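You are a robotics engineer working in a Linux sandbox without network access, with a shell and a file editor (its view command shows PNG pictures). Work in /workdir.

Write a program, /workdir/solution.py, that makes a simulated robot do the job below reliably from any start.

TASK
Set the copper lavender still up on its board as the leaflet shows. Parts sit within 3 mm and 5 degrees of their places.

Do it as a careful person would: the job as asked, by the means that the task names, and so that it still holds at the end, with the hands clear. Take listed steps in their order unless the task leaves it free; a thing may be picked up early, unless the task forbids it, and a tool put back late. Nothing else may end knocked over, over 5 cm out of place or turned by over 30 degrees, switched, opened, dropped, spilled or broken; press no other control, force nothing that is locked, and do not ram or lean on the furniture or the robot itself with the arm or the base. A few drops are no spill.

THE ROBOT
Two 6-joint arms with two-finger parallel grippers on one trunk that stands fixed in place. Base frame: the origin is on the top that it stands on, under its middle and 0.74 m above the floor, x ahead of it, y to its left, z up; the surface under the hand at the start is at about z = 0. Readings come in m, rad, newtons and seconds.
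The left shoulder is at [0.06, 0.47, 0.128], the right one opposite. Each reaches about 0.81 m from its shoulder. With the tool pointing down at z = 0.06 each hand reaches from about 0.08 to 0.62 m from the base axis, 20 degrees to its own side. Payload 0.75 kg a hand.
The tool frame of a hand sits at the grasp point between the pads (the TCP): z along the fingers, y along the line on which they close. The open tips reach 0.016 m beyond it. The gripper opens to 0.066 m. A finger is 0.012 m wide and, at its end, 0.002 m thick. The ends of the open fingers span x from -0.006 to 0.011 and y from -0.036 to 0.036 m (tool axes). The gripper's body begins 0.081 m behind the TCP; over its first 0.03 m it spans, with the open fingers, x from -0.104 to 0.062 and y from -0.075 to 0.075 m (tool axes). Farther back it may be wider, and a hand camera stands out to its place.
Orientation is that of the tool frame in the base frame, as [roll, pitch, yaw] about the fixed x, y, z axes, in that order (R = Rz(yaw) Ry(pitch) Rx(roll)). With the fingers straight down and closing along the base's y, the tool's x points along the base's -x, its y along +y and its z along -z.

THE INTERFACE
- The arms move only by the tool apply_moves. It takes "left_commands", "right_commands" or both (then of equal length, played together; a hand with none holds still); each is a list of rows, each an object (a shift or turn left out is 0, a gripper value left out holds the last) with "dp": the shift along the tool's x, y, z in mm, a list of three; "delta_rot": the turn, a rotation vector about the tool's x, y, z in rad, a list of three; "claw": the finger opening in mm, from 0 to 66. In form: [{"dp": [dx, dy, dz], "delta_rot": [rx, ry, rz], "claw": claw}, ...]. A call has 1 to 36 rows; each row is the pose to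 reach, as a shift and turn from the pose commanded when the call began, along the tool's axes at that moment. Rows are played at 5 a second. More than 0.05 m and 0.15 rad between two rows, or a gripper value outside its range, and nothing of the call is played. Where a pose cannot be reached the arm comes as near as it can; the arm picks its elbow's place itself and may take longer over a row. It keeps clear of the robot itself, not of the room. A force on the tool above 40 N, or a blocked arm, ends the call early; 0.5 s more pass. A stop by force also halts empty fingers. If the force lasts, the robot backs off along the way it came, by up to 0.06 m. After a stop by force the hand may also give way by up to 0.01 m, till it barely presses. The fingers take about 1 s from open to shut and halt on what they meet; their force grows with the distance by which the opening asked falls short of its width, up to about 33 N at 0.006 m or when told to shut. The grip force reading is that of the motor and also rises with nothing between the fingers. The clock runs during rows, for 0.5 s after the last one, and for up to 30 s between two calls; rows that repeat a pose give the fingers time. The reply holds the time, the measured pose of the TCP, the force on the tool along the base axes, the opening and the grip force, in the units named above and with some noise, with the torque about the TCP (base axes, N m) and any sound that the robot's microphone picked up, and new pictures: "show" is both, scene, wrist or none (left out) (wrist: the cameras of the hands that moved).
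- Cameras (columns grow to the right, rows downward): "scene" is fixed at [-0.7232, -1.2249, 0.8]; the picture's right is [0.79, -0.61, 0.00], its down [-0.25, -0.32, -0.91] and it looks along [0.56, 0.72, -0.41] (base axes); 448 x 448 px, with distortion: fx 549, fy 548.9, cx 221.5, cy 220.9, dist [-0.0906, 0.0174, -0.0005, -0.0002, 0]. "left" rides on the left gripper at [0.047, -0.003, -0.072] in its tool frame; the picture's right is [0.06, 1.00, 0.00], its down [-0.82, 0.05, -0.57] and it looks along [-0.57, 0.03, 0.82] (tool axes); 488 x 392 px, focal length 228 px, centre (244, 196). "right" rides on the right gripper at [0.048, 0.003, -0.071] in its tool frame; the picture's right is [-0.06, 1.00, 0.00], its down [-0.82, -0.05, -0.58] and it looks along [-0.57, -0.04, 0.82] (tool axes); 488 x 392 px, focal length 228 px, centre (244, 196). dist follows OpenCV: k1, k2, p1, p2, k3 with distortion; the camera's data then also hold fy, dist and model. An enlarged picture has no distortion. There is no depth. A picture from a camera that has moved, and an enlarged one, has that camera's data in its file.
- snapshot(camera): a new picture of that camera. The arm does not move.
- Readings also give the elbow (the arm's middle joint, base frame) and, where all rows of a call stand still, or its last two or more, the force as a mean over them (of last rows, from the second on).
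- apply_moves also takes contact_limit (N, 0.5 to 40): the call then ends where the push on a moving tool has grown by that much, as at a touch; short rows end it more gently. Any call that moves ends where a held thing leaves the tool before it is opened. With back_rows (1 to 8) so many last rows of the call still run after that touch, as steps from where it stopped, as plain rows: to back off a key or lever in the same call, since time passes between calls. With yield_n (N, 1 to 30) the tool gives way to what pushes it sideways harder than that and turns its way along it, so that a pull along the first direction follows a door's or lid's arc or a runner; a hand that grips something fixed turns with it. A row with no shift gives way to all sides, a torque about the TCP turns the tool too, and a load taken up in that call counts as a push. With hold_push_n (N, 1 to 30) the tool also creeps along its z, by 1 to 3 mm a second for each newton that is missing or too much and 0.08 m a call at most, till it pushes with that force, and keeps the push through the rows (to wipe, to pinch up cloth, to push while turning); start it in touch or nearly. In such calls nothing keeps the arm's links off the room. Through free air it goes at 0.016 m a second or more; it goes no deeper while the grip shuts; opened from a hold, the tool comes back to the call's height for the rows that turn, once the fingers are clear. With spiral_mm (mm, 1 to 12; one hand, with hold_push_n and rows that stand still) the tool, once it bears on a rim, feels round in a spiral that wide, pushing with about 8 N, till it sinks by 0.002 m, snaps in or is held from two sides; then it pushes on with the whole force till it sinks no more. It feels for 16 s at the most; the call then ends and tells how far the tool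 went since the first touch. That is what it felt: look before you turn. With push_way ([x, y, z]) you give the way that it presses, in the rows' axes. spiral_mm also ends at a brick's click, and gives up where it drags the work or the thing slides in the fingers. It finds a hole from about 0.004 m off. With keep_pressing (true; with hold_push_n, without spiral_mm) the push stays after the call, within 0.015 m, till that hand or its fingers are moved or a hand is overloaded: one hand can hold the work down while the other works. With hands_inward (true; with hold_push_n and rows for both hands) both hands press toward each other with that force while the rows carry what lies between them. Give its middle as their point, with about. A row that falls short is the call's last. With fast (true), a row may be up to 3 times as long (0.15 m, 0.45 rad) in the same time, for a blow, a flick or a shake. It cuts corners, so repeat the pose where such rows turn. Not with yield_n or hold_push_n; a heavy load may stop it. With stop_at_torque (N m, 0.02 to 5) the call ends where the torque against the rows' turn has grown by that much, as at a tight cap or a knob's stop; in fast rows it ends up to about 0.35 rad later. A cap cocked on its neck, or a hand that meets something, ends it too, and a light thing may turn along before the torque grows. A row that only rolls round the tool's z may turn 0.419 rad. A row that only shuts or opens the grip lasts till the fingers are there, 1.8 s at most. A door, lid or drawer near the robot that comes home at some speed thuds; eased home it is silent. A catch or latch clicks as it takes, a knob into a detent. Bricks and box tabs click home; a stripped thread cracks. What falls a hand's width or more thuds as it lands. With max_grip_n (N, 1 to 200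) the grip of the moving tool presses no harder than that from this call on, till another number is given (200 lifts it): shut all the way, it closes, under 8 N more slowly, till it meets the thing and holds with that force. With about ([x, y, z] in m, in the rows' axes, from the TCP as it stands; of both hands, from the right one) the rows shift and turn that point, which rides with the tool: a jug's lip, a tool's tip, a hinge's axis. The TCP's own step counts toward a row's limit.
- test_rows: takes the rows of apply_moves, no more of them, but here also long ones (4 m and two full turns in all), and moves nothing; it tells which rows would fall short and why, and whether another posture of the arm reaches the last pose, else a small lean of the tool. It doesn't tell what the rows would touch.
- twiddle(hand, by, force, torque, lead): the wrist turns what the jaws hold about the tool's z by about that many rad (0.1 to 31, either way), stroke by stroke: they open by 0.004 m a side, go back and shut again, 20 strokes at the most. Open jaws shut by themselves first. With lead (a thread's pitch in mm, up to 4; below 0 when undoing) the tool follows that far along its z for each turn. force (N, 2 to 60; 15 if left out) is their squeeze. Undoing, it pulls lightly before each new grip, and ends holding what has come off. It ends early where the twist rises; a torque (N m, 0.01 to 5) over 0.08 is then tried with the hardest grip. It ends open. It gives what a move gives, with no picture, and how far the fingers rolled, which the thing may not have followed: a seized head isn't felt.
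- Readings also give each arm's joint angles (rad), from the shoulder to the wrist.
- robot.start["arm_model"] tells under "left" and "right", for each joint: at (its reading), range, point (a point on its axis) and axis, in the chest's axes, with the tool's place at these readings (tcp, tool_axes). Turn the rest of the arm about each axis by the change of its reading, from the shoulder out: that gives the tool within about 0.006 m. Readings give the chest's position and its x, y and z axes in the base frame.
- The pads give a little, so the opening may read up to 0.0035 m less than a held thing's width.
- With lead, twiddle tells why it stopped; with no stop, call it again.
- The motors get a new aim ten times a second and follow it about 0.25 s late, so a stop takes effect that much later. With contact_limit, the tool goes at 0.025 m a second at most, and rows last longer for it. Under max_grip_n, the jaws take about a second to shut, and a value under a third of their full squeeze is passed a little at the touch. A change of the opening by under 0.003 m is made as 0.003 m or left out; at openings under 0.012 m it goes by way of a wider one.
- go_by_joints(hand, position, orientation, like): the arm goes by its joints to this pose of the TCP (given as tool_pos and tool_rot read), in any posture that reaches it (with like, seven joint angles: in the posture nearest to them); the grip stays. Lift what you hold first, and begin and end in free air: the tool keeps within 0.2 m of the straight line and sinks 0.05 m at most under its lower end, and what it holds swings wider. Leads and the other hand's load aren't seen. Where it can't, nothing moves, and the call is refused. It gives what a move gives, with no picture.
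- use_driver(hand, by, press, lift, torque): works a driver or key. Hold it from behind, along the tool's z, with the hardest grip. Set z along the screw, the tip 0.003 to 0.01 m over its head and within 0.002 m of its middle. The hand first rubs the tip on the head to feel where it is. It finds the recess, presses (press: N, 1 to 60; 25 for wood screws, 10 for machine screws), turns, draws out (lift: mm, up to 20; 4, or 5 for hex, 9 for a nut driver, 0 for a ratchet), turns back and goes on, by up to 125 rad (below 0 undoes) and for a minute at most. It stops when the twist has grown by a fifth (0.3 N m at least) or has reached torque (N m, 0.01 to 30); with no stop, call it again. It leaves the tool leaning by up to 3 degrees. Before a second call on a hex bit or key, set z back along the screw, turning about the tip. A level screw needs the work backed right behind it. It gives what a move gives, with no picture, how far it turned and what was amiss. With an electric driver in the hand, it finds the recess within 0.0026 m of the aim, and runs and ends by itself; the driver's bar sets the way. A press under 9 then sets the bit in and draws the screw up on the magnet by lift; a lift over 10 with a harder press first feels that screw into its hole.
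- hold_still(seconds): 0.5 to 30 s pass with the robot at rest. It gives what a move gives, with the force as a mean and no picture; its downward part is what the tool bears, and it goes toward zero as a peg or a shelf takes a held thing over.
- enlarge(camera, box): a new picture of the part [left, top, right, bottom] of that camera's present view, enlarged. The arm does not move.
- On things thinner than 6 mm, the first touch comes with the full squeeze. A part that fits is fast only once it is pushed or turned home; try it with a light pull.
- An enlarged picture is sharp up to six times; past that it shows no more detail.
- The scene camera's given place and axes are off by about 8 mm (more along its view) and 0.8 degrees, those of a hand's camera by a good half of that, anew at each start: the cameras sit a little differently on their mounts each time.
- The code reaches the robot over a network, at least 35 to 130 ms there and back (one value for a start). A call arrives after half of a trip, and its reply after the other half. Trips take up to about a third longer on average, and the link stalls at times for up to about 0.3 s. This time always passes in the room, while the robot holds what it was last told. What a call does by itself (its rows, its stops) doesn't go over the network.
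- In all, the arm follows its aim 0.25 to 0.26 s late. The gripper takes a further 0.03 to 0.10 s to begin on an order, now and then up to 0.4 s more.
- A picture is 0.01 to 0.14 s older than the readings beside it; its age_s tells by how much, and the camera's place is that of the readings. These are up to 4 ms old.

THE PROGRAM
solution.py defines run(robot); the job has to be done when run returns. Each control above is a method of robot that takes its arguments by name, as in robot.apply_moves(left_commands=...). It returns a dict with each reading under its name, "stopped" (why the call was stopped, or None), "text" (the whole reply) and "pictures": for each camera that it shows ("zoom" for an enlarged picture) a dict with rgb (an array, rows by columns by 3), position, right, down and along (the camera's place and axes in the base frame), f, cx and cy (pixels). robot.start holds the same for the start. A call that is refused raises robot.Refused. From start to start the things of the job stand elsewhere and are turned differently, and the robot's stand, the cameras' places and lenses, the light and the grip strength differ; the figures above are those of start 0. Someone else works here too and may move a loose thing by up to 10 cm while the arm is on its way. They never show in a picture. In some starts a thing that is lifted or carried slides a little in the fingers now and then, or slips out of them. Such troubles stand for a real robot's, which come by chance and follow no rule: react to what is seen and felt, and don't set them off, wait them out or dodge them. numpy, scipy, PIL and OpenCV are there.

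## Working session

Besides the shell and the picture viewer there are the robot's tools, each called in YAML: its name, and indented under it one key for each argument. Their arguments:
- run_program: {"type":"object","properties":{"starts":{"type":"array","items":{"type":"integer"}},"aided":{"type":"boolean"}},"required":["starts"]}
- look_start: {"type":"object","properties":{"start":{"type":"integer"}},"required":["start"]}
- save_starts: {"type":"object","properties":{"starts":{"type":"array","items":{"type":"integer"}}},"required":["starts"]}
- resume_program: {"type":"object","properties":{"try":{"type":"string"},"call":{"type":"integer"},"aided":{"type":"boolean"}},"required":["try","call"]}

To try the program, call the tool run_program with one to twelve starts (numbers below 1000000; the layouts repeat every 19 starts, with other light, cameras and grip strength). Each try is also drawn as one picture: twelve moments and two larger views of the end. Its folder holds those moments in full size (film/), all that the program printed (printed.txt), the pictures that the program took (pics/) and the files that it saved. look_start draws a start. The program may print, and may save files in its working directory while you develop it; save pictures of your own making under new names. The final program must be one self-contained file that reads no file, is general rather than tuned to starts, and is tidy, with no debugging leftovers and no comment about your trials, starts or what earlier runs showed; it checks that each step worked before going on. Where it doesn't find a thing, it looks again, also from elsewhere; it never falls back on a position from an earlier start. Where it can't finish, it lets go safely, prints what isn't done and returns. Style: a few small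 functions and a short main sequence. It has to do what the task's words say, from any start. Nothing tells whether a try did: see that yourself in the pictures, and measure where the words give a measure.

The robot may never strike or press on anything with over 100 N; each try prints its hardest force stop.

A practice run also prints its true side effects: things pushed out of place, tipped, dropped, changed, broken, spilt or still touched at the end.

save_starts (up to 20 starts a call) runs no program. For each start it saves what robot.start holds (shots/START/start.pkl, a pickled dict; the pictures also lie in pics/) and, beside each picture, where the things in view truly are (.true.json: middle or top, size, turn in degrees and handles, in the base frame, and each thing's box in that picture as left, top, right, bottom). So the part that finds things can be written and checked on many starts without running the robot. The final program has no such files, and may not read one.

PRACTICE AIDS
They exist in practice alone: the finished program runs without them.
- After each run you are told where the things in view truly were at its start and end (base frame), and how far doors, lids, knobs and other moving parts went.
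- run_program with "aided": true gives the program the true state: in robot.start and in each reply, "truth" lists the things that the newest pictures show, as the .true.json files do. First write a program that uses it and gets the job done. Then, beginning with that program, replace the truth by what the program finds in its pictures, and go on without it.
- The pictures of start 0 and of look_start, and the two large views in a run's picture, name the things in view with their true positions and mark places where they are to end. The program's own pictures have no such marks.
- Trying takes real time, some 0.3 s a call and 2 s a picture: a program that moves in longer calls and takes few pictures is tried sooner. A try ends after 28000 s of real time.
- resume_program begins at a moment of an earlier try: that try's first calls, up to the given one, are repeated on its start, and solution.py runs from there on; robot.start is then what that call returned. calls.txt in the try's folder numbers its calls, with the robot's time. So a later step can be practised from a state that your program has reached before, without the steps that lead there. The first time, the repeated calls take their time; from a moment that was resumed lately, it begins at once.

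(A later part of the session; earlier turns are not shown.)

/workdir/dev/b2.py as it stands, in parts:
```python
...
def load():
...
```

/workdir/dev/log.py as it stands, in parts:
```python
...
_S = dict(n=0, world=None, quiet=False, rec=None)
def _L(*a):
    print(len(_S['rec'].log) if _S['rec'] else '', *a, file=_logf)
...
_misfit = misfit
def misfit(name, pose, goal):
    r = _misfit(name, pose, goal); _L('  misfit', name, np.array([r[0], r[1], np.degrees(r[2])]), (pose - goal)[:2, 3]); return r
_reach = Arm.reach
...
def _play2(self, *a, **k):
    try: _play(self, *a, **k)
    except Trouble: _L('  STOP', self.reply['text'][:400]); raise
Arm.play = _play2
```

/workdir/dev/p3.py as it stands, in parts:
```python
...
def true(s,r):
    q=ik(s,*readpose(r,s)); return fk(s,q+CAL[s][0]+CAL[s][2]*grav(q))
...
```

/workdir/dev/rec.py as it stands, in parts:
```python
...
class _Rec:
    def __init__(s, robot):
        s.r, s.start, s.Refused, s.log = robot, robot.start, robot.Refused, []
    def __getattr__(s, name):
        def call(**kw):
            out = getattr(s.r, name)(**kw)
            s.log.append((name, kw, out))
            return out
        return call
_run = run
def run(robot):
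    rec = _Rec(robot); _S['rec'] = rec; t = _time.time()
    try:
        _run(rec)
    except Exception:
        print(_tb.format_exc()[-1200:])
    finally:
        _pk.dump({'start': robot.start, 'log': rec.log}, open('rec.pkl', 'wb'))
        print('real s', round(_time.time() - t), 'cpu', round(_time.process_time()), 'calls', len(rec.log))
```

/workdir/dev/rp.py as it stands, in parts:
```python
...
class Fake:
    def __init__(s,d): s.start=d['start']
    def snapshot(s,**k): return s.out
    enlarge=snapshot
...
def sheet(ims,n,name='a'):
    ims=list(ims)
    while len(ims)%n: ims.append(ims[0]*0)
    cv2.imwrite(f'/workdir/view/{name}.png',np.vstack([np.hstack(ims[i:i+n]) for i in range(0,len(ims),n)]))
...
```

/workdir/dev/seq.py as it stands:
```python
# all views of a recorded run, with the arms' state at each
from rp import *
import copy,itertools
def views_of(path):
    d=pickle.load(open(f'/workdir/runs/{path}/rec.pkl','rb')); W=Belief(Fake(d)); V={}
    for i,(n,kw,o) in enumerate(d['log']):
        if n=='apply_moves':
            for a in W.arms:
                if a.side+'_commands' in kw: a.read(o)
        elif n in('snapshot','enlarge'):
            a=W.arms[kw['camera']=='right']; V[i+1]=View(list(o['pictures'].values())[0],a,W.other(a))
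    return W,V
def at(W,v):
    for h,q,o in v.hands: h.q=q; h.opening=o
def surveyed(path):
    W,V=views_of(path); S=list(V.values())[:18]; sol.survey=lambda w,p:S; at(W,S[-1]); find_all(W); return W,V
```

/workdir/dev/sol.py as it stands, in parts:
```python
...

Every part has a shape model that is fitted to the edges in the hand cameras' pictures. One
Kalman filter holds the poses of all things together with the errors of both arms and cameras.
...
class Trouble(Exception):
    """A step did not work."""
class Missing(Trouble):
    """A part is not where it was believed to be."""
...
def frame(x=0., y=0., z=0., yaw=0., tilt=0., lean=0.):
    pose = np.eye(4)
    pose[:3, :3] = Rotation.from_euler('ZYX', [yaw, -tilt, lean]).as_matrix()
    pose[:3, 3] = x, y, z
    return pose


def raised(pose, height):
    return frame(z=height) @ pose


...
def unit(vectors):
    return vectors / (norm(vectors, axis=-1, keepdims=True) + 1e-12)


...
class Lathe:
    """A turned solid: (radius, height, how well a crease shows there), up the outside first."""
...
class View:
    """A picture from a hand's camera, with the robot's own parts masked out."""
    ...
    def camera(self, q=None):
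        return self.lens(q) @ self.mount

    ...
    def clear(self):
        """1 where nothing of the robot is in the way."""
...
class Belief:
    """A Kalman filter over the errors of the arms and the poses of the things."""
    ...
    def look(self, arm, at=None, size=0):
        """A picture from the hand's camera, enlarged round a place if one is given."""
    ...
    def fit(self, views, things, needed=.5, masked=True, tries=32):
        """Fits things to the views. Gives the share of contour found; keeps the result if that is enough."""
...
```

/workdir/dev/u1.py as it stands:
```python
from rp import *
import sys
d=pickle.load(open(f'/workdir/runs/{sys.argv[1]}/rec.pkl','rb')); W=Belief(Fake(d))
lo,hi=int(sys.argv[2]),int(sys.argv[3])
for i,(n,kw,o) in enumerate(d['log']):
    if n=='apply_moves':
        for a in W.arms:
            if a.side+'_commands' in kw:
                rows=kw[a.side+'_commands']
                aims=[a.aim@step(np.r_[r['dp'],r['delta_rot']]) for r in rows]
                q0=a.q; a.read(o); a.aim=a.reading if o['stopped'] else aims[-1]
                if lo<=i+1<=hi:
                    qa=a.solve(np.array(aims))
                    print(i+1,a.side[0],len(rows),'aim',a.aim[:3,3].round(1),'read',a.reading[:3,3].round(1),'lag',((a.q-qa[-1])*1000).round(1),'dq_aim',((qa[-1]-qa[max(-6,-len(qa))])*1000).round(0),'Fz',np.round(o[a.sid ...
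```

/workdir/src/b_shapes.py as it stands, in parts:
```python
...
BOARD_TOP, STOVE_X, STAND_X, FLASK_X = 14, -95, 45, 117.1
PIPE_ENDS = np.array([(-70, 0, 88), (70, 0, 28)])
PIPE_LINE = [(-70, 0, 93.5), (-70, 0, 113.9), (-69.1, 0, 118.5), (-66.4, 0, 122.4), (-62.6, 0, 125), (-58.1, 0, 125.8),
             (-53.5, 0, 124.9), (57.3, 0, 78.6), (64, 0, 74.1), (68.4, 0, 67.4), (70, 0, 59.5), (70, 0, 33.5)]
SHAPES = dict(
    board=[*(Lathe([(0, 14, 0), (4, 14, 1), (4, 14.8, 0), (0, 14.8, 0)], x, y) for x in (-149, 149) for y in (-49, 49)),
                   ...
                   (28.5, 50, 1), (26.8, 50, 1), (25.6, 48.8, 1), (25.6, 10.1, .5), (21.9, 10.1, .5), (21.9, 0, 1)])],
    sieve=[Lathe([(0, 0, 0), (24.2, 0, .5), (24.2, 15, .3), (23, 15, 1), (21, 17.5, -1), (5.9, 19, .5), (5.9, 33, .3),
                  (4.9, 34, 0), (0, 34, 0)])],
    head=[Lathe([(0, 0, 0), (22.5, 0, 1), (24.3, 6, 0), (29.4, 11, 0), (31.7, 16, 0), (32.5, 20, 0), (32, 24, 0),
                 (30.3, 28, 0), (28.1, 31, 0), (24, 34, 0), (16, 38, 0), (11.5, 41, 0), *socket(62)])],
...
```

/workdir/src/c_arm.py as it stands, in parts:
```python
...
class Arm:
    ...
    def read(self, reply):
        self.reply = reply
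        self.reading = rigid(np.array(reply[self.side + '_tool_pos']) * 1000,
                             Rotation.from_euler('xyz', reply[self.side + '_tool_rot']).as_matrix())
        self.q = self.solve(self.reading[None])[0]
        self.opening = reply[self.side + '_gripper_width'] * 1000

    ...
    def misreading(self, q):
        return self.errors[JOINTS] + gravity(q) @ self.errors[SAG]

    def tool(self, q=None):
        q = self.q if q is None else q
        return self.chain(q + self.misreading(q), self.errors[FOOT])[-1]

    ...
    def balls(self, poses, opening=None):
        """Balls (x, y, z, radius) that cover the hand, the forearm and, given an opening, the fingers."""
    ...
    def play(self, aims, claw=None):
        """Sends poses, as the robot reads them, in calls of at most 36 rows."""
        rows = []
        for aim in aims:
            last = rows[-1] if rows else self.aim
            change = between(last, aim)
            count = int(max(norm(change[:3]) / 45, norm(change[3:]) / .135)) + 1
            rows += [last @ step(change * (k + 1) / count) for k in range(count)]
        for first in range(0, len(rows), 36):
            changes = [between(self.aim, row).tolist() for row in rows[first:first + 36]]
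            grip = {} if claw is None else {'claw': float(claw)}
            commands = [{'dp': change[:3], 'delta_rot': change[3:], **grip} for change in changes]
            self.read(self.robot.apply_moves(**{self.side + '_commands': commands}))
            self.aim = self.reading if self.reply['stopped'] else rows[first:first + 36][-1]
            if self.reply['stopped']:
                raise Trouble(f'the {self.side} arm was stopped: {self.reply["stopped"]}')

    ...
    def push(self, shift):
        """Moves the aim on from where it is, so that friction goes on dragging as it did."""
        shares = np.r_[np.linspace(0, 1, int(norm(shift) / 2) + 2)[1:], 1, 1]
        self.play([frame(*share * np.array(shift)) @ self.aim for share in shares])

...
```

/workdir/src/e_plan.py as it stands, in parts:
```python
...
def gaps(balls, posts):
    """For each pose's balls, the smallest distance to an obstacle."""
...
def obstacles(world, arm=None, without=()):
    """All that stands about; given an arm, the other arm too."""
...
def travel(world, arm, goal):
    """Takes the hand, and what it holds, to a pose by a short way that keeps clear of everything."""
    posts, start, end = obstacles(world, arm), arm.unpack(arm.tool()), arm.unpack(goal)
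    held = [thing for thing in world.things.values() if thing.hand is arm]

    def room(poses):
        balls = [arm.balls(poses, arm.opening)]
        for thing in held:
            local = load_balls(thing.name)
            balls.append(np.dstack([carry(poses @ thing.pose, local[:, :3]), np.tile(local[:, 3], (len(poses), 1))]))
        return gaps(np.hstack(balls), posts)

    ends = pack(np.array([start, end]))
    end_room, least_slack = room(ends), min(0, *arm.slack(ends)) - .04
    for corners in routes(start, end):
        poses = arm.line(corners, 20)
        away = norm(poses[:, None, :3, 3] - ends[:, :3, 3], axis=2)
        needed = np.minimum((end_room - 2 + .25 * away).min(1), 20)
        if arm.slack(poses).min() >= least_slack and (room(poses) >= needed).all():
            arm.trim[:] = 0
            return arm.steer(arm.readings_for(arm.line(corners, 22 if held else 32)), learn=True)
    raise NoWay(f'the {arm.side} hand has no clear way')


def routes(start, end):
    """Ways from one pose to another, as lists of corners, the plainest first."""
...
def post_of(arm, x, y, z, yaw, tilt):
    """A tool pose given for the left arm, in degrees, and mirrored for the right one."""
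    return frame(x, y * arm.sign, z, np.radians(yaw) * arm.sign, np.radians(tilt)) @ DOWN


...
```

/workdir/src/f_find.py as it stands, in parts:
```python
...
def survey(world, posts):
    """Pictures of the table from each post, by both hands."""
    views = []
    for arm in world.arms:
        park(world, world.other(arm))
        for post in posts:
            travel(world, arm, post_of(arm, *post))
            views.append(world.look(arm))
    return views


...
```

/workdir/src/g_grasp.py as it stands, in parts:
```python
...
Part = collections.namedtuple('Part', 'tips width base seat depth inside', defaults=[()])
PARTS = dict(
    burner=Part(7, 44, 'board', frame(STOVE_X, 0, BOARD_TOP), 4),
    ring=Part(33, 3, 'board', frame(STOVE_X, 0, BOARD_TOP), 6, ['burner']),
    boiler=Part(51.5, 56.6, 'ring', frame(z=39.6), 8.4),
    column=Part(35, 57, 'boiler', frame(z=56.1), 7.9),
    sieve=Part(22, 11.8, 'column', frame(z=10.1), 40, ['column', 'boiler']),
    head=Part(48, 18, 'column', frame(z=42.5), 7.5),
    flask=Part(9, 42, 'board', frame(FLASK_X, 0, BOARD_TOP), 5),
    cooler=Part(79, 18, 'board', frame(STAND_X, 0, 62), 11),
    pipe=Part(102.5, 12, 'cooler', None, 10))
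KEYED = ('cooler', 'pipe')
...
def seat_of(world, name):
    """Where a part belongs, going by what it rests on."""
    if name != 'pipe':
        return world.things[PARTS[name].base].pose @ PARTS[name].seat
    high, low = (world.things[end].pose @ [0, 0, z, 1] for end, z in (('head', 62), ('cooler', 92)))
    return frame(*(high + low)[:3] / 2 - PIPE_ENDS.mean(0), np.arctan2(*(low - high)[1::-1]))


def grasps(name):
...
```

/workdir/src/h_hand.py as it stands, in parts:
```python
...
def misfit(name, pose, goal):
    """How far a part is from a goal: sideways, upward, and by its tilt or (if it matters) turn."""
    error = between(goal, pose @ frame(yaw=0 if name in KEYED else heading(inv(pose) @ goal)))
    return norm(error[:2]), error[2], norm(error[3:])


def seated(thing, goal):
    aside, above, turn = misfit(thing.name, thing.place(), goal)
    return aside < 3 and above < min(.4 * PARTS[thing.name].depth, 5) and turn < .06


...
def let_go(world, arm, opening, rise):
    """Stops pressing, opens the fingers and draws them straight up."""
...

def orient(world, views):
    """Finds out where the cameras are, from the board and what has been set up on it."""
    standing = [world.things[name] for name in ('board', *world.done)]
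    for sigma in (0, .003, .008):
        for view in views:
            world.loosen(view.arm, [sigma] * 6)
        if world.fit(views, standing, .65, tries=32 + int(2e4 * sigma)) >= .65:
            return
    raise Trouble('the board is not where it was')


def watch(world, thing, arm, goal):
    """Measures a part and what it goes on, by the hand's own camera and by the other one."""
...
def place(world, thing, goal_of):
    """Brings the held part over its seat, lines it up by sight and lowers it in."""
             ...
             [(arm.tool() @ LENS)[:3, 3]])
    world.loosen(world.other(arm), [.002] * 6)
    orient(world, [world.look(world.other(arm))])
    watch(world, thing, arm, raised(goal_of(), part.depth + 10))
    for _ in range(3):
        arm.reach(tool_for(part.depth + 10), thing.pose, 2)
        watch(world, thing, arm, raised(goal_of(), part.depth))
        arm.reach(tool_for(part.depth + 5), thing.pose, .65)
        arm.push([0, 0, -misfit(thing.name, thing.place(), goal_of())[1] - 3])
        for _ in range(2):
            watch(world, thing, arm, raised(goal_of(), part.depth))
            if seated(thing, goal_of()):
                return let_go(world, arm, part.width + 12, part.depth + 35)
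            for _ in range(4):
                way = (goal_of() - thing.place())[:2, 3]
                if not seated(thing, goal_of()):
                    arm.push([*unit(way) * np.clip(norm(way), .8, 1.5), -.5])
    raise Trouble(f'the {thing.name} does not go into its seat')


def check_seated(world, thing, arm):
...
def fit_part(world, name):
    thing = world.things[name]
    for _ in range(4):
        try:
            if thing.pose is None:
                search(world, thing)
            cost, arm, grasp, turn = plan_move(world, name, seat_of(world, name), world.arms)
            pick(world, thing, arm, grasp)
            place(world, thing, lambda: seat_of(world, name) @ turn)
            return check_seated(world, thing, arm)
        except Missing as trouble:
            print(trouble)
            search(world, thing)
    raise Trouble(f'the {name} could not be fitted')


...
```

View /workdir/view/a.png

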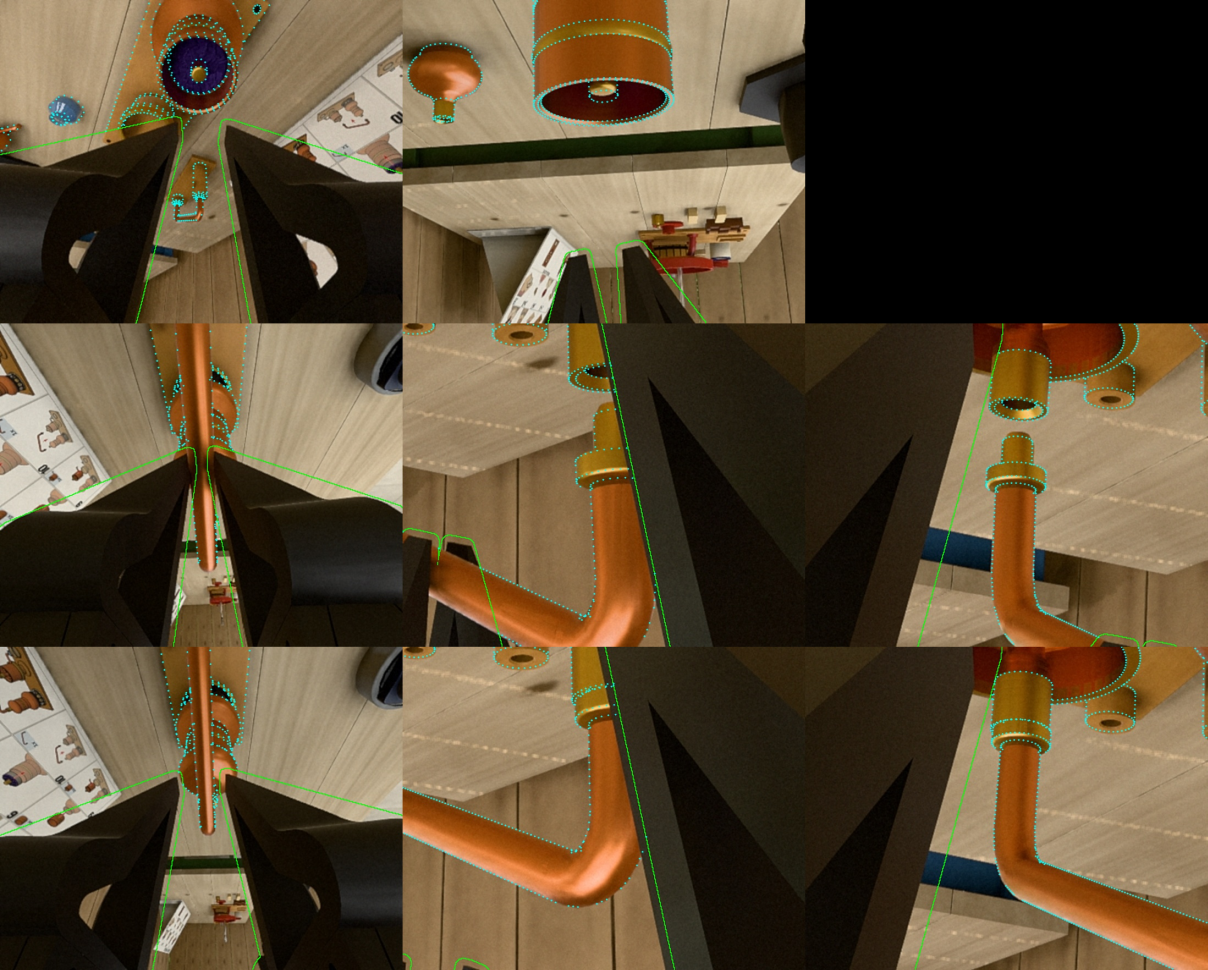

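View /workdir/runs/017_start0/film.png

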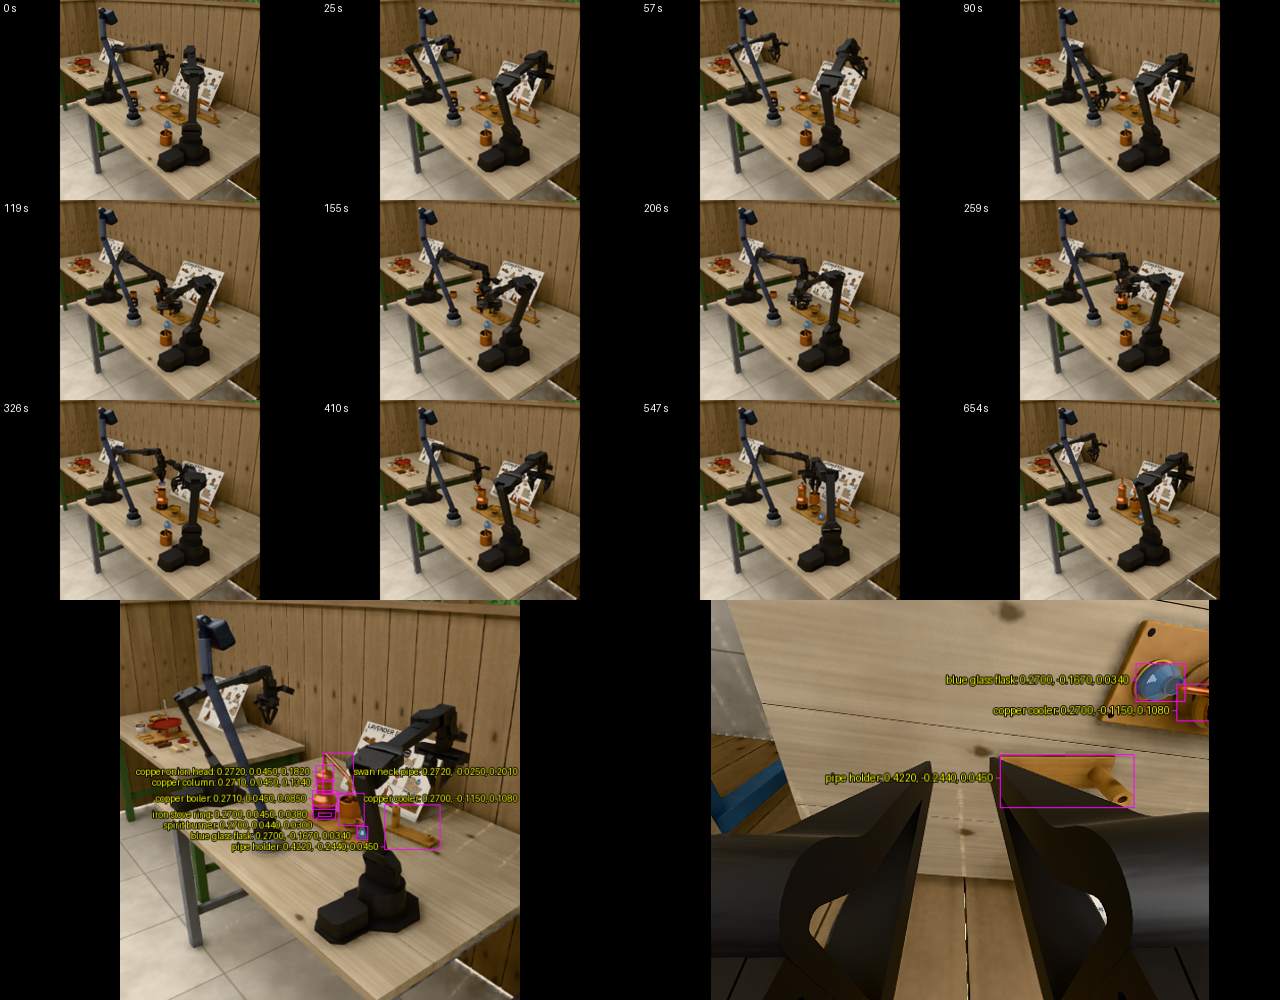

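```bash
cd /workdir/dev && cat > u2.py <<'E'
# montage of the wide pictures of a run, with call numbers
from rp import *
import sys
d=pickle.load(open(f'/workdir/runs/{sys.argv[1]}/rec.pkl','rb')); want=[int(x) for x in sys.argv[3:]]; ims=[]; sc=float(sys.argv[2])
for i,(n,kw,o) in enumerate(d['log']):
    if n in('snapshot','enlarge') and (i+1 in want or (want[0]<0 and -want[0]<=i+1<=want[1] and n=='snapshot')):
        im=cv2.resize(list(o['pictures'].values())[0]['rgb'][:,:,::-1].copy(),(int(488*sc),int(392*sc)),interpolation=cv2.INTER_AREA); cv2.putText(im,f"{i+1} {kw['camera']}",(5,18),0,.6,(0,255,255),2); ims.append(im)
sheet(ims,min(len(ims),int(1500/488/sc)))
E
python u2.py 016_start25 .55 -40 100; python u1.py 017_start25 74 83 | cut -c1-100; python u1.py 017_start0 179 186;  python - <<'E'
import pickle
d=pickle.load(open('/workdir/runs/017_start25/rec.pkl','rb'))
print(d['log'][-1][2]['text']); print(d['log'][-2][2]['time_s'])
E
```

```text
75 l 15 aim [199.4 365.3  67.1] read [200.9 363.   71.9] lag [  2.  -16.4  -7.5  -6.8   4.7  10.5] d
76 l 10 aim [198.6 367.2  65.6] read [199.8 365.4  69.7] lag [  1.7 -19.   -3.3  -5.2   1.2   2.5] d
78 l 12 aim [198.1 366.7  45.4] read [199.6 364.5  49.2] lag [ -0.5 -18.7  -2.6  -3.6  -0.5   0.7] d
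80 l 4 aim [198.1 366.7  45.4] read [199.5 364.7  48.9] lag [ -0.  -18.6  -1.4  -3.5  -1.8   1.1] dq
81 l 10 aim [202.1 363.7  83.2] read [200.3 365.3  80. ] lag [ 7.6  5.8  7.7 -7.3 -3.2 13.3] dq_aim 
82 l 24 aim [278.6 136.1 135.9] read [278.6 136.1 135.9] lag [  43.8 -310.   339.    -0.6  -39.9  -5
179 l 11 aim [273.8  55.9 208.7] read [274.5  54.6 197.4] lag [-2.2 21.6  4.   5.3 -3.3 -2.7] dq_aim [  0.  -0.  26.   0. -25.  -0.] Fz 4.4
180 l 26 aim [273.8  55.9 161.4] read [274.2  55.9 157.5] lag [-0.4  7.2  1.8  2.7 -2.1 -0.7] dq_aim [  0.   3.  16.  -0. -19.   0.] Fz 3.8
183 l 3 aim [274.8  54.8 160.9] read [274.1  55.9 157.5] lag [-1.5  1.8  8.   2.9 -3.  -1.8] dq_aim [0. 0. 0. 0. 0. 0.] Fz -1.3
184 l 3 aim [275.8  53.7 160.4] read [274.2  55.8 157.7] lag [-2.3 -3.1 12.8  3.  -2.9 -2.7] dq_aim [0. 0. 0. 0. 0. 0.] Fz -2.5
185 l 3 aim [276.9  52.6 159.9] read [275.2  54.7 159.8] lag [-2.8 -9.  13.5  4.  -4.6 -4.3] dq_aim [ 0.  0.  0. -0.  0.  0.] Fz -4.4
186 l 3 aim [277.9  51.6 159.4] read [275.4  54.5 160.1] lag [ -3.6 -13.4  17.4   4.1  -4.1  -5.2] dq_aim [ 0.  0.  0.  0.  0. -0.] Fz -5.4
time_s: 162.9
left_tool_pos: [0.2786, 0.1361, 0.1359]
left_tool_rot: [3.077, 0.017, 2.168]
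left_force: [1.2, -2.2, 0.8]
left_torque: [0.1, -0.03, -0.04]
left_gripper_width: 0.0
left_grip_force: 17.8
left_joint angles: [1.025, 0.161, 0.0, 1.677, -0.068, 1.29, 0.068]
left_elbow: [0.115, 0.3791, 0.4151]
right_tool_pos: [0.3016, -0.4288, 0.2896]
right_tool_rot: [3.128, -0.004, -3.0]
right_force: [-0.1, -0.2, 1.1]
right_torque: [0.04, 0.03, 0.03]
right_gripper_width: 0.0659
right_grip_force: 0.1
right_joint angles: [0.157, -0.354, 0.0, 1.726, 0.016, 1.775, 0.017]
right_elbow: [0.0119, -0.4778, 0.4301]
left joints allow a turn about the tool's z of: [3.142, -2.967]
chest position: [-0.0001, 0.0002, 0.1278]
chest axes: [[1.0, 0.0, 0.0], [0.0, 1.0, 0.0], [0.0, 0.0, 1.0]]
stopped in row 16 (left hand): the held thing left the tool; the commanded pose is now the measured one
158.5
```

View /workdir/view/a.png

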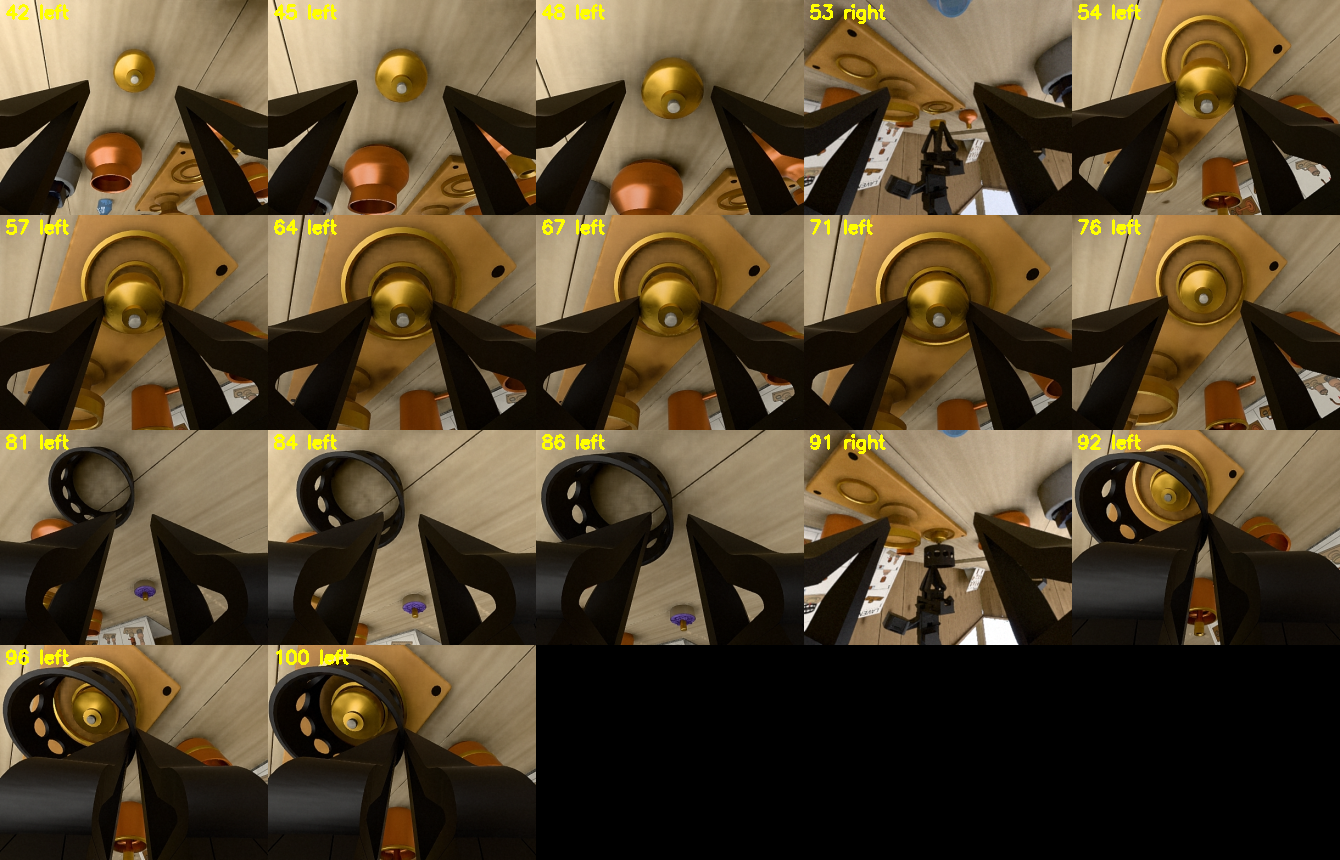

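```bash
cd /workdir && python - <<'E'
import cv2,glob,numpy as np
def g(n,k,box,s):
    im=cv2.imread(sorted(glob.glob(f'runs/017_start0/ov/{n:03d}_*'),key=len)[-1] if 0 else [f for f in glob.glob(f'runs/017_start0/ov/{n:03d}_*') if ('sieve' in f and n<209) or ('head' in f and n>208)][-1])[:,732*k:732*k+732]
    x,y,w=box; return cv2.resize(im[y:y+w,x:x+w],(480,480),interpolation=cv2.INTER_CUBIC)
o=np.vstack([np.hstack([g(167,0,(250,120,240),1),g(208,0,(270,30,190),1),g(208,1,(240,50,260),1)]),np.hstack([g(223,1,(170,60,400),1),g(228,1,(170,60,400),1),g(241,1,(170,60,400),1)])])
cv2.imwrite('view/a.png',o)
E
```

```text
(no output)
```

View /workdir/view/a.png

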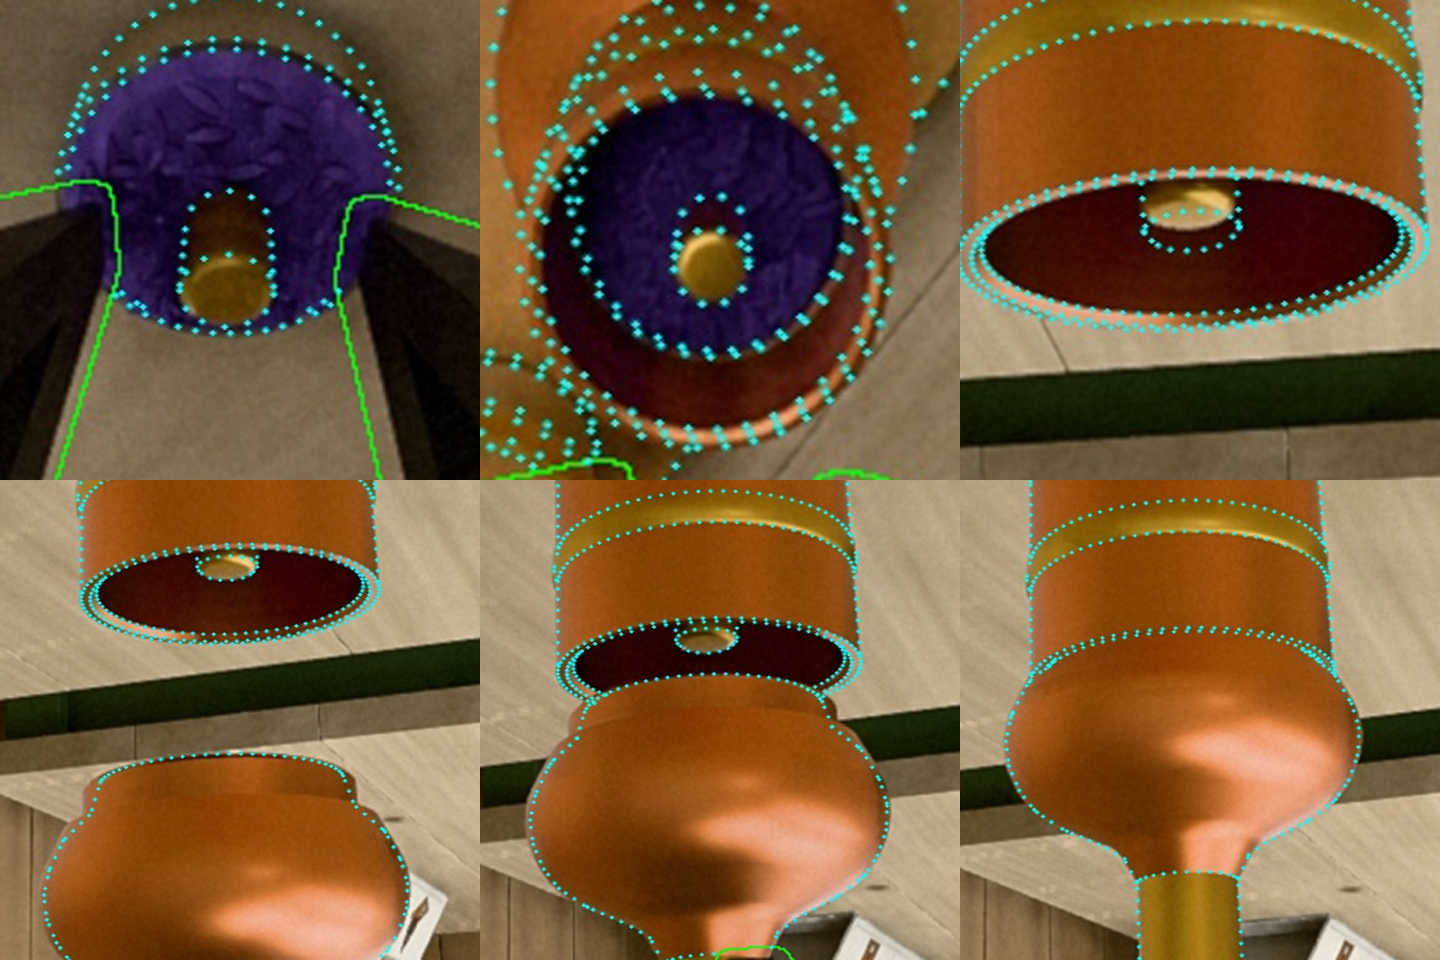

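```bash
cd /workdir && cat dev/ba2.py; cat dev/ds.py
```

```text
from ds import *
import scipy.linalg as sl
def bend(a,b,c,R,n=4):
    a,b,c=map(np.array,(a,b,c)); u,v=unit(a-b),unit(c-b); ang=np.arccos(u@v); t=R/np.tan(ang/2); o=b+unit(u+v)*R/np.sin(ang/2)
    p,q=b+u*t-o,b+v*t-o; th=np.pi-ang
    return [o+(np.sin((1-s)*th)*p+np.sin(s*th)*q)/np.sin(th) for s in np.linspace(0,1,n+1)]
PAR=dict(scr=3.8,scz=15.3,sx=149,sy=49,stx=-95,o1=44.1,o2=42,o3=41,oh=18.5,i1=25.6,i2=23.8,i3=23,ih=17.5,fx=117.2,f1=25,f2=22.8,f3=21.8,fh=19.5,
 ax=45,a1=41,a2=36.9,a3=35.6,al=62.8,ah=73.7,b1=34,b2=20.5,b3=17.5,b4=55,b5=39.2,ex=159.6,ey=59.6,ez=13.6,top=14.5,
 h1=137,h2=74,r1=12,r2=18,pr=6,px=70,cr=9,cl=89,cl2=29,ch=5,cb=1,hr=14,
 k1=34,k2=65,k3=35,k4=66.5,k5=68,k6=31,k7=67.4,so=8.8,sh=92.5,sb=7.35,si=5.3,sl=16,s1=11,s2=68,s3=8,s4=72.5,s5=2,sr=3.5)
def shapes(P):
    p=type('P',(),P); T=p.top
    A,B,C,D=(-p.px,0,p.cl+p.ch+p.cb),(-p.px,0,p.h1),(p.px,0,p.h2),(p.px,0,p.cl2+p.ch+p.cb)
    def spig(x,z): return Lathe([(0,z-11,0),(4.5,z-11,1),(4.5,z,0),(p.cr,z,.5),(p.cr,z+p.ch,.5),(p.cr-p.cb,z+p.ch+p.cb,-1),(p.pr,z+p.ch+p.cb,.5),(0,z+p.ch+p.cb,0)],x)
    def pst(x,z): return Lathe([(0,10,0),(p.hr,10,.3),(p.hr,z,.3),(0,z,0)],x)
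    S=dict(board=[*(Lathe([(0,T,0),(p.scr,T,1),(p.scr,p.scz,0),(0,p.scz,0)],x,y) for x in(-p.sx,p.sx) for y in(-p.sy,p.sy)),
      Lathe(rim(p.o1,p.o2,p.o3,T,p.oh),p.stx),Lathe(rim(p.i1,p.i2,p.i3,T,p.ih),p.stx),Lathe(rim(p.f1,p.f2,p.f3,T,p.fh),p.fx),Lathe(rim(p.a1,p.a2,p.a3,p.al,p.ah),p.ax),
      Lathe([(0,T,0),(p.b1,T,.3),(p.b1,p.b2,.3),(p.b3,p.b2,0),(p.b3,p.b4,0),(p.b5,p.b4,.3),(p.b5,p.al,-1),(0,p.al,0)],p.ax),
      Tube([(-p.ex,-p.ey,p.ez),(p.ex,-p.ey,p.ez),(p.ex,p.ey,p.ez),(-p.ex,p.ey,p.ez),(-p.ex,-p.ey,p.ez)],weight=.05)],
     pipe=[Tube([A,*bend(A,B,C,p.r1,5),*bend(B,C,D,p.r2,3),D],p.pr),spig(-p.px,p.cl),spig(p.px,p.cl2)],holder=[pst(-p.px,p.cl),pst(p.px,p.cl2)],
     cooler=[Lathe([(0,p.k0,0),(p.k1,p.k0,1),(p.k1,p.k2,.5),(p.k3,p.k4,0),(p.k3-.5,p.k5-.4,0),(p.k3-1.5,p.k5,0),(p.k6,p.k7,1),(p.k6,40,-1),(0,40,0)]),
       Lathe([(0,p.sh-p.sl,0),(p.so,p.sh-p.sl,1),(p.so,p.sh,1),(p.sb,p.sh,1),(p.si,p.sh-p.sb+p.si,1),(p.si,p.sh-12,-1),(0,p.sh-12,0)]),
       Tube([(35,0,p.s1),(p.s2,0,p.s3),(p.s4-1,0,p.s3-2),(p.s4,0,p.s5)],p.sr)])
    return S
def sig_(pc): return np.r_[pc.outline.ravel(),pc.at] if isinstance(pc,Lathe) else np.r_[pc.corners.ravel(),pc.radius]
def adjust(sets,P,free,sig,shapes=shapes,parprior=2.):
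    S=shapes(P); pert=[shapes({**P,f:P[f]+1e-3}) for f in free]; nf=len(free)
    dep={(n,k):[i for i,s in enumerate(pert) if not np.array_equal(sig_(s[n][k]),sig_(pc))] for n in S for k,pc in enumerate(S[n])}
    idx=nf; oi={}; ci={}
    for si,(W,pairs) in enumerate(sets):
        for n in S: W.things[n].pieces=S[n]
        for n,t in W.things.items():
            if t.pose is not None and n!='holder': oi[si,n]=idx; idx+=6
        for k in range(len(pairs)): ci[si,k]=idx; idx+=6
    H=np.zeros((idx,idx)); g=np.zeros(idx); res={}
    for si,(W,pairs) in enumerate(sets):
        if W.things['holder'].pose is not None: W.things['holder'].pose=W.things['pipe'].pose
        for vi,pr in enumerate(pairs):
          for v in pr[:-1]:
            cam=v.C; inw=inv(cam); clear=cv2.erode(v.clear,np.ones((5,5)),borderValue=0)
            for n,t in W.things.items():
                if t.pose is None: continue
                pose=t.pose; eye=carry(inv(pose),cam[None,:3,3])[0]; sp=6*norm(eye)/v.focal
                for k,pc in enumerate(t.pieces):
                    rows=pc.contour(eye,sp)
                    if not len(rows): continue
                    X=carry(pose,rows[:,:3]); pix=v.pixels(carry(inw,X)); ok=cv2.remap(clear,np.float32(pix)[None],None,cv2.INTER_NEAREST)[0]>0
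                    if ok.sum()<3: continue
                    for o in W.things.values():
                        if o.pose is not None and norm(o.pose[:3,3]-pose[:3,3])<400:
                            I=inv(o.pose)
                            for q in o.pieces:
                                if ok.any(): ok[ok]=~q.hides(carry(I,X[ok]),carry(I,cam[None,:3,3])[0])
                    if ok.sum()<3: continue
                    X,pix=X[ok],pix[ok]; L=carry(inw,X)
                    nr=unit(v.pixels(carry(inw,X+.01*unit(rows[ok,3:6]@pose[:3,:3].T)))-pix)[:,::-1]*[1,-1]
                    pull=np.c_[nr,-(nr*L[:,:2]).sum(1)/L[:,2]]*v.focal/L[:,2:]@cam[:3,:3].T; sc=v.focal/L[:,2]
                    s=sig*np.maximum(1,sc**.5/1.3); off,st=v.edges(pix,nr,2.5*s+1)
                    pl=st*np.exp(-off**2/2/s[:,None]**2); b=pl.argmax(1); o_=off[np.arange(len(b)),b]; tot=pl.max(1)
                    w=tot/(tot+.25)*rows[ok,6]/(.4**2+(.08*sc)**2)/(1+(o_/(.6*s))**2)/3
                    G=np.c_[pull,np.cross(X,pull)]; J=[-G@twists(cam),G@twists(pose)]
                    cols=list(range(ci[si,vi],ci[si,vi]+6))+list(oi[si,'pipe' if n=='holder' else n]+np.arange(6))
                    for i in dep.get((n,k),()):
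                        r2=pert[i][n][k].contour(eye,sp)
                        if len(r2)==len(rows): J.append((((r2-rows)[ok,:3]@pose[:3,:3].T)*pull).sum(1,keepdims=True)/1e-3); cols.append(i)
                    J=np.hstack(J); H[np.ix_(cols,cols)]+=J.T@(J*w[:,None]); g[cols]+=J.T@(w*o_); res.setdefault(n,[]).append(np.c_[o_/sc,w*sc**2])
    pri=np.zeros(idx); pri[:nf]=1/parprior**2
    for (si,n),i in oi.items():
        pri[i:i+6]=[1e6]*6 if n=='board' else getattr(sets[si][0].things[n],'prior',[.1,.1,1e3,1e7,1e7,10])
    for i in ci.values(): pri[i:i+6]=[.1]*3+[1e3]*3
    C=inv(H+np.diag(pri)); d=C@g
    for i,f in enumerate(free): P[f]+=d[i]
    for (si,n),i in oi.items(): t=sets[si][0].things[n]; t.pose=t.pose@step(d[i:i+6])
    for (si,vi),i in ci.items():
        for v in sets[si][1][vi][:-1]: v.C=v.C@step(d[i:i+6]); v.cov=C[i:i+6,i:i+6]
    print({n:round(float(np.sqrt(np.average(np.vstack(r)[:,0]**2,weights=np.vstack(r)[:,1]))),2) for n,r in res.items()},flush=True)
    return np.sqrt(np.diag(C))[:nf]
def flat(W):
    for n,t in W.things.items():
        if t.pose is not None: t.pose=frame(*t.pose[:2,3],0,heading(t.pose))
if __name__=='__main__':
    sets=[dataset('014_start0'),dataset('014_start25')]
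    for W,_ in sets:
        W.things['leaflet'].pose=None; flat(W)
        for n in('burner','ring','boiler','column','sieve','head','flask'): W.things[n].prior=[.1,.1,1,1e7,1e7,10]
    P=dict(PAR); P.update(top=14,scz=14.9,o1=44.2,o2=41.9,o3=40.7,oh=19,i1=26,i2=23.8,i3=22.7,ih=18,fh=19,al=62,ah=73,b2=20,b3=19,b4=56,b5=41,ez=12.7,h1=132.5,h2=73.8,r2=20.7,cl=88.3,cl2=28.6,ch=4.5,k1=34.8,k2=64.5,k3=36.1,k4=65.3,k5=66.4,k6=31.7,k7=66.4,so=9,sh=92,s1=9,s3=9,s5=1,sr=3.9,k0=.7)
    free=[k for k in P if k not in('sx','top','s5','s2')]
    for sig,fr in ((2,[]),(2,[]),(1.5,[]),(1,[]),(1,free),(.8,free),(.8,free),(.7,free)): sd=adjust(sets,P,fr,sig)
    print(' '.join(f'{k}={P[k]:.2f}({s:.2f})' for k,s in zip(free,sd)))
    pickle.dump((P,[({n:t.pose for n,t in W.things.items()},[(p[0].arm.side,p[0].q,p[0].mount,p[0].C,p[0].cov) for p in prs]) for W,prs in sets]),open('dev/ba2.pkl','wb'))
    for W,_ in sets: print({n:round(float(t.pose[2,3]),2) for n,t in W.things.items() if t.pose is not None})
    W,prs=sets[1]
    sheet([cv2.resize(overlay(W,prs[i][1],sc=2),(650,522))[::-1,::-1] for i in (0,1,2,15,17,19,30,33,35,40,41,32)],3)
from seq import *
def dataset(run_):
    W,V=views_of(run_); out=pickle.load(open(f'/workdir/runs/{run_}/out.pkl','rb')); pairs=[]
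    for n,err,poses,name in out:
        w,z=V[n-1],V[n]; w.arm.errors=err; at(W,w)
        for v in (w,z): v.clear; v.C=v.camera()
        for v in (w,z): v.camera=(lambda v: lambda q=None: v.C)(v)
        pairs.append((w,z,name))
    for n,p in poses.items(): W.things[n].pose=p
    return W,pairs
if __name__=='__main__':
    W,P=dataset('014_start25'); W.things['leaflet'].pose=None
    sheet([cv2.resize(z.rgb[::-1,::-1,::-1],(488,392)) for w,z,n in P if n!='board'],4)
```

```bash
cd /workdir && python - <<'E'
p='src/b_shapes.py'; s=open(p).read()
s=s.replace("PIPE_ENDS = np.array([(-70, 0, 88), (70, 0, 28)])","PIPE_ENDS = np.array([(-70, 0, 89.5), (70, 0, 29.5)])")
old=s[s.index("PIPE_LINE = "):s.index("SHAPES = ")]
s=s.replace(old,'''PIPE_LINE = [(-70, 0, 95), (-70, 0, 115.4), (-69.1, 0, 120), (-66.4, 0, 123.9), (-62.6, 0, 126.5), (-58.1, 0, 127.3),
             (-53.5, 0, 126.4), (57.3, 0, 80.1), (64, 0, 75.6), (68.4, 0, 68.9), (70, 0, 61), (70, 0, 35)]
''')
s=s.replace("head=[Lathe([(0, 0, 0), (22.5, 0, 1), (24.3, 6, 0), (29.4, 11, 0), (31.7, 16, 0),","head=[Lathe([(0, 0, 0), (24.2, 0, 1), (24.2, 8, 0), (28.5, 8, 1), (30.4, 12, 0), (31.9, 16, 0),")
s=s.replace("(24.2, 15, .3), (23, 15, 1), (21, 17.5, -1), (5.9, 19, .5), (5.9, 33, .3),\n                  (4.9, 34, 0), (0, 34, 0)","(24.2, 15, .3), (23, 15, 1), (21, 17.5, -1), (5.9, 19, .5), (5.9, 33.5, 1),\n                  (0, 33.5, 0)")
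open(p,'w').write(s)
p='src/g_grasp.py'; s=open(p).read()
s=s.replace("frame(z=39.6), 8.4","frame(z=39.2), 8.8").replace("frame(z=42.5), 7.5","frame(z=42), 8").replace("Part(102.5, 12","Part(104, 12")
s=s.replace('''    if name != 'pipe':
        return world.things[PARTS[name].base].pose @ PARTS[name].seat
''','''    if name != 'pipe':
        part, board = PARTS[name], world.things['board'].pose
        seat = world.things[part.base].pose @ part.seat
        off_axis = (board @ frame(STOVE_X) - seat)[:2, 3] * (part.base != 'board')
        return frame(*unit(off_axis) * min(norm(off_axis), .6)) @ seat
''')
open(p,'w').write(s)
p='src/h_hand.py'; s=open(p).read()
old=s[s.index("        arm.push([0, 0, -misfit"):s.index("    raise Trouble(f'the {thing.name} does not go into")]
new='''        arm.push([0, 0, -misfit(thing.name, thing.place(), goal_of())[1] - 3])
        for _ in range(3):
            if thing.name != 'sieve' or misfit(thing.name, thing.place(), goal_of())[1] > 20:
                watch(world, thing, arm, raised(goal_of(), part.depth))
            if seated(thing, goal_of()):
                return let_go(world, arm, part.width + 12, part.depth + 35)
            for _ in range(3):
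                *way, down = (goal_of() - thing.place())[:3, 3]
                if not seated(thing, goal_of()):
                    on_rim = abs(part.depth + down) < 2
                    arm.push([*unit(way) * np.clip(norm(way), .8, 1.5) * on_rim, -.7 if on_rim else max(down, -4)])
'''
s=s.replace(old,new)
s=s.replace("min(.4 * PARTS[thing.name].depth, 5)","min(.4 * PARTS[thing.name].depth, 3.5)")
s=s.replace('''        except Missing as trouble:
            print(trouble)
''','''        except Missing as trouble:
            print(trouble)
            if thing.hand:
                let_go(world, thing.hand, 66, 50)
''')
s=s.replace("    orient(world, views)\n    if thing.hand","    orient(world, views)\n    if thing.hand")
s=s.replace("for name in ('board', *world.done)]","for name in ('board', *world.done) if name != 'sieve']")
s=s.replace("        if world.fit(views, standing, .65, tries=32 + int(2e4 * sigma)) >= .65:","        if world.fit(views, standing, .6, tries=32 + int(2e4 * sigma)) >= .6:")
open(p,'w').write(s)
p='src/c_arm.py'; s=open(p).read()
s=s.replace("                raise Trouble(f'the {self.side} arm was","                raise Missing(f'the {self.side} arm was")
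open(p,'w').write(s)
p='src/e_plan.py'; s=open(p).read()
s=s.replace("    for corners in routes(start, end):","    for corners in routes(start, end) if end_room[1] > 5 else ():")
open(p,'w').write(s)
p='src/f_find.py'; s=open(p).read()
s=s.replace('''            travel(world, arm, post_of(arm, *post))
            views.append(world.look(arm))
''','''            pose = post_of(arm, *post)
            while gaps(arm.balls(pose[None], 66), obstacles(world))[0] < 25 and pose[2, 3] < 350:
                pose = raised(pose, 15)
            with contextlib.suppress(NoWay):
                travel(world, arm, pose)
                views.append(world.look(arm))
''')
open(p,'w').write(s)
p='dev/rec.py'; s=open(p).read()
s=s.replace("            s.log.append((name, kw, out))\n","""            s.log.append((name, kw, out))
            tr = out.get('truth') or []
            for t in (tr['things'] if isinstance(tr, dict) else tr):
                n = t['name'].split()[-1]; c = np.array(t['centre']) * 1000; old = s.true.get(n); s.true[n] = c
                W = _S['world']
                if old is not None and norm(c - old) > 2.5 and not (W and n in W.things and W.things[n].hand): _L('  TRUTH', n, old, '->', c, t.get('yaw'), {k: v for k, v in t.items() if k not in ('name', 'centre', 'yaw', 'box', 'size', 'handles')})
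""").replace("robot.Refused, []","robot.Refused, []; s.true = {}")
s=s.replace("print(_tb.format_exc()[-1200:])","print(_tb.format_exc()[-260:]); _L(_tb.format_exc())")
open(p,'w').write(s)
p='dev/log.py'; s=open(p).read()
s=s.replace("    r = _misfit(name, pose, goal); _L(","    r = _misfit(name, pose, goal); k = len(_S['rec'].log), round(r[0], 3)\n    if k == _S.get('k'): return r\n    _S['k'] = k; _L(")
s=s.replace("    except Trouble: _L('  STOP', self.reply['text'][:400]); raise","    except Trouble: _L('  STOP', self.reply['stopped'], self.tool()[:3, 3], [t.place()[:3, 3] for t in _S['world'].things.values() if t.hand is self]); raise")
s=s.replace("    return s\nBelief.fit","""    if not _S['quiet'] and needed < 2 and s >= needed and things[0].name != 'board':
        _S.setdefault('sets', []).append((len(_S['rec'].log), things[0].name, [(v.n, v.camera(), np.packbits(v.clear), v.clear.shape) for v in views], {n: t.place() for n, t in self.things.items() if t.pose is not None}, list(self.done), bool(things[0].hand)))
    return s
_vi = View.__init__
def _vi2(self, *a): _vi(self, *a); self.n = len(_S['rec'].log) if _S['rec'] else 0
View.__init__ = _vi2
Belief.fit""")
open(p,'w').write(s)
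p='dev/rec.py'; s=open(p).read()
s=s.replace("'log': rec.log}","'log': rec.log, 'sets': _S.get('sets')}")
open(p,'w').write(s)
E
bash dev/mk.sh dev/log.py dev/rec.py; df -h /workdir | tail -1; du -sh runs/017_start0
```

```text
/dev/vda        252G  3.5G   78G   5% /
136M	runs/017_start0
```

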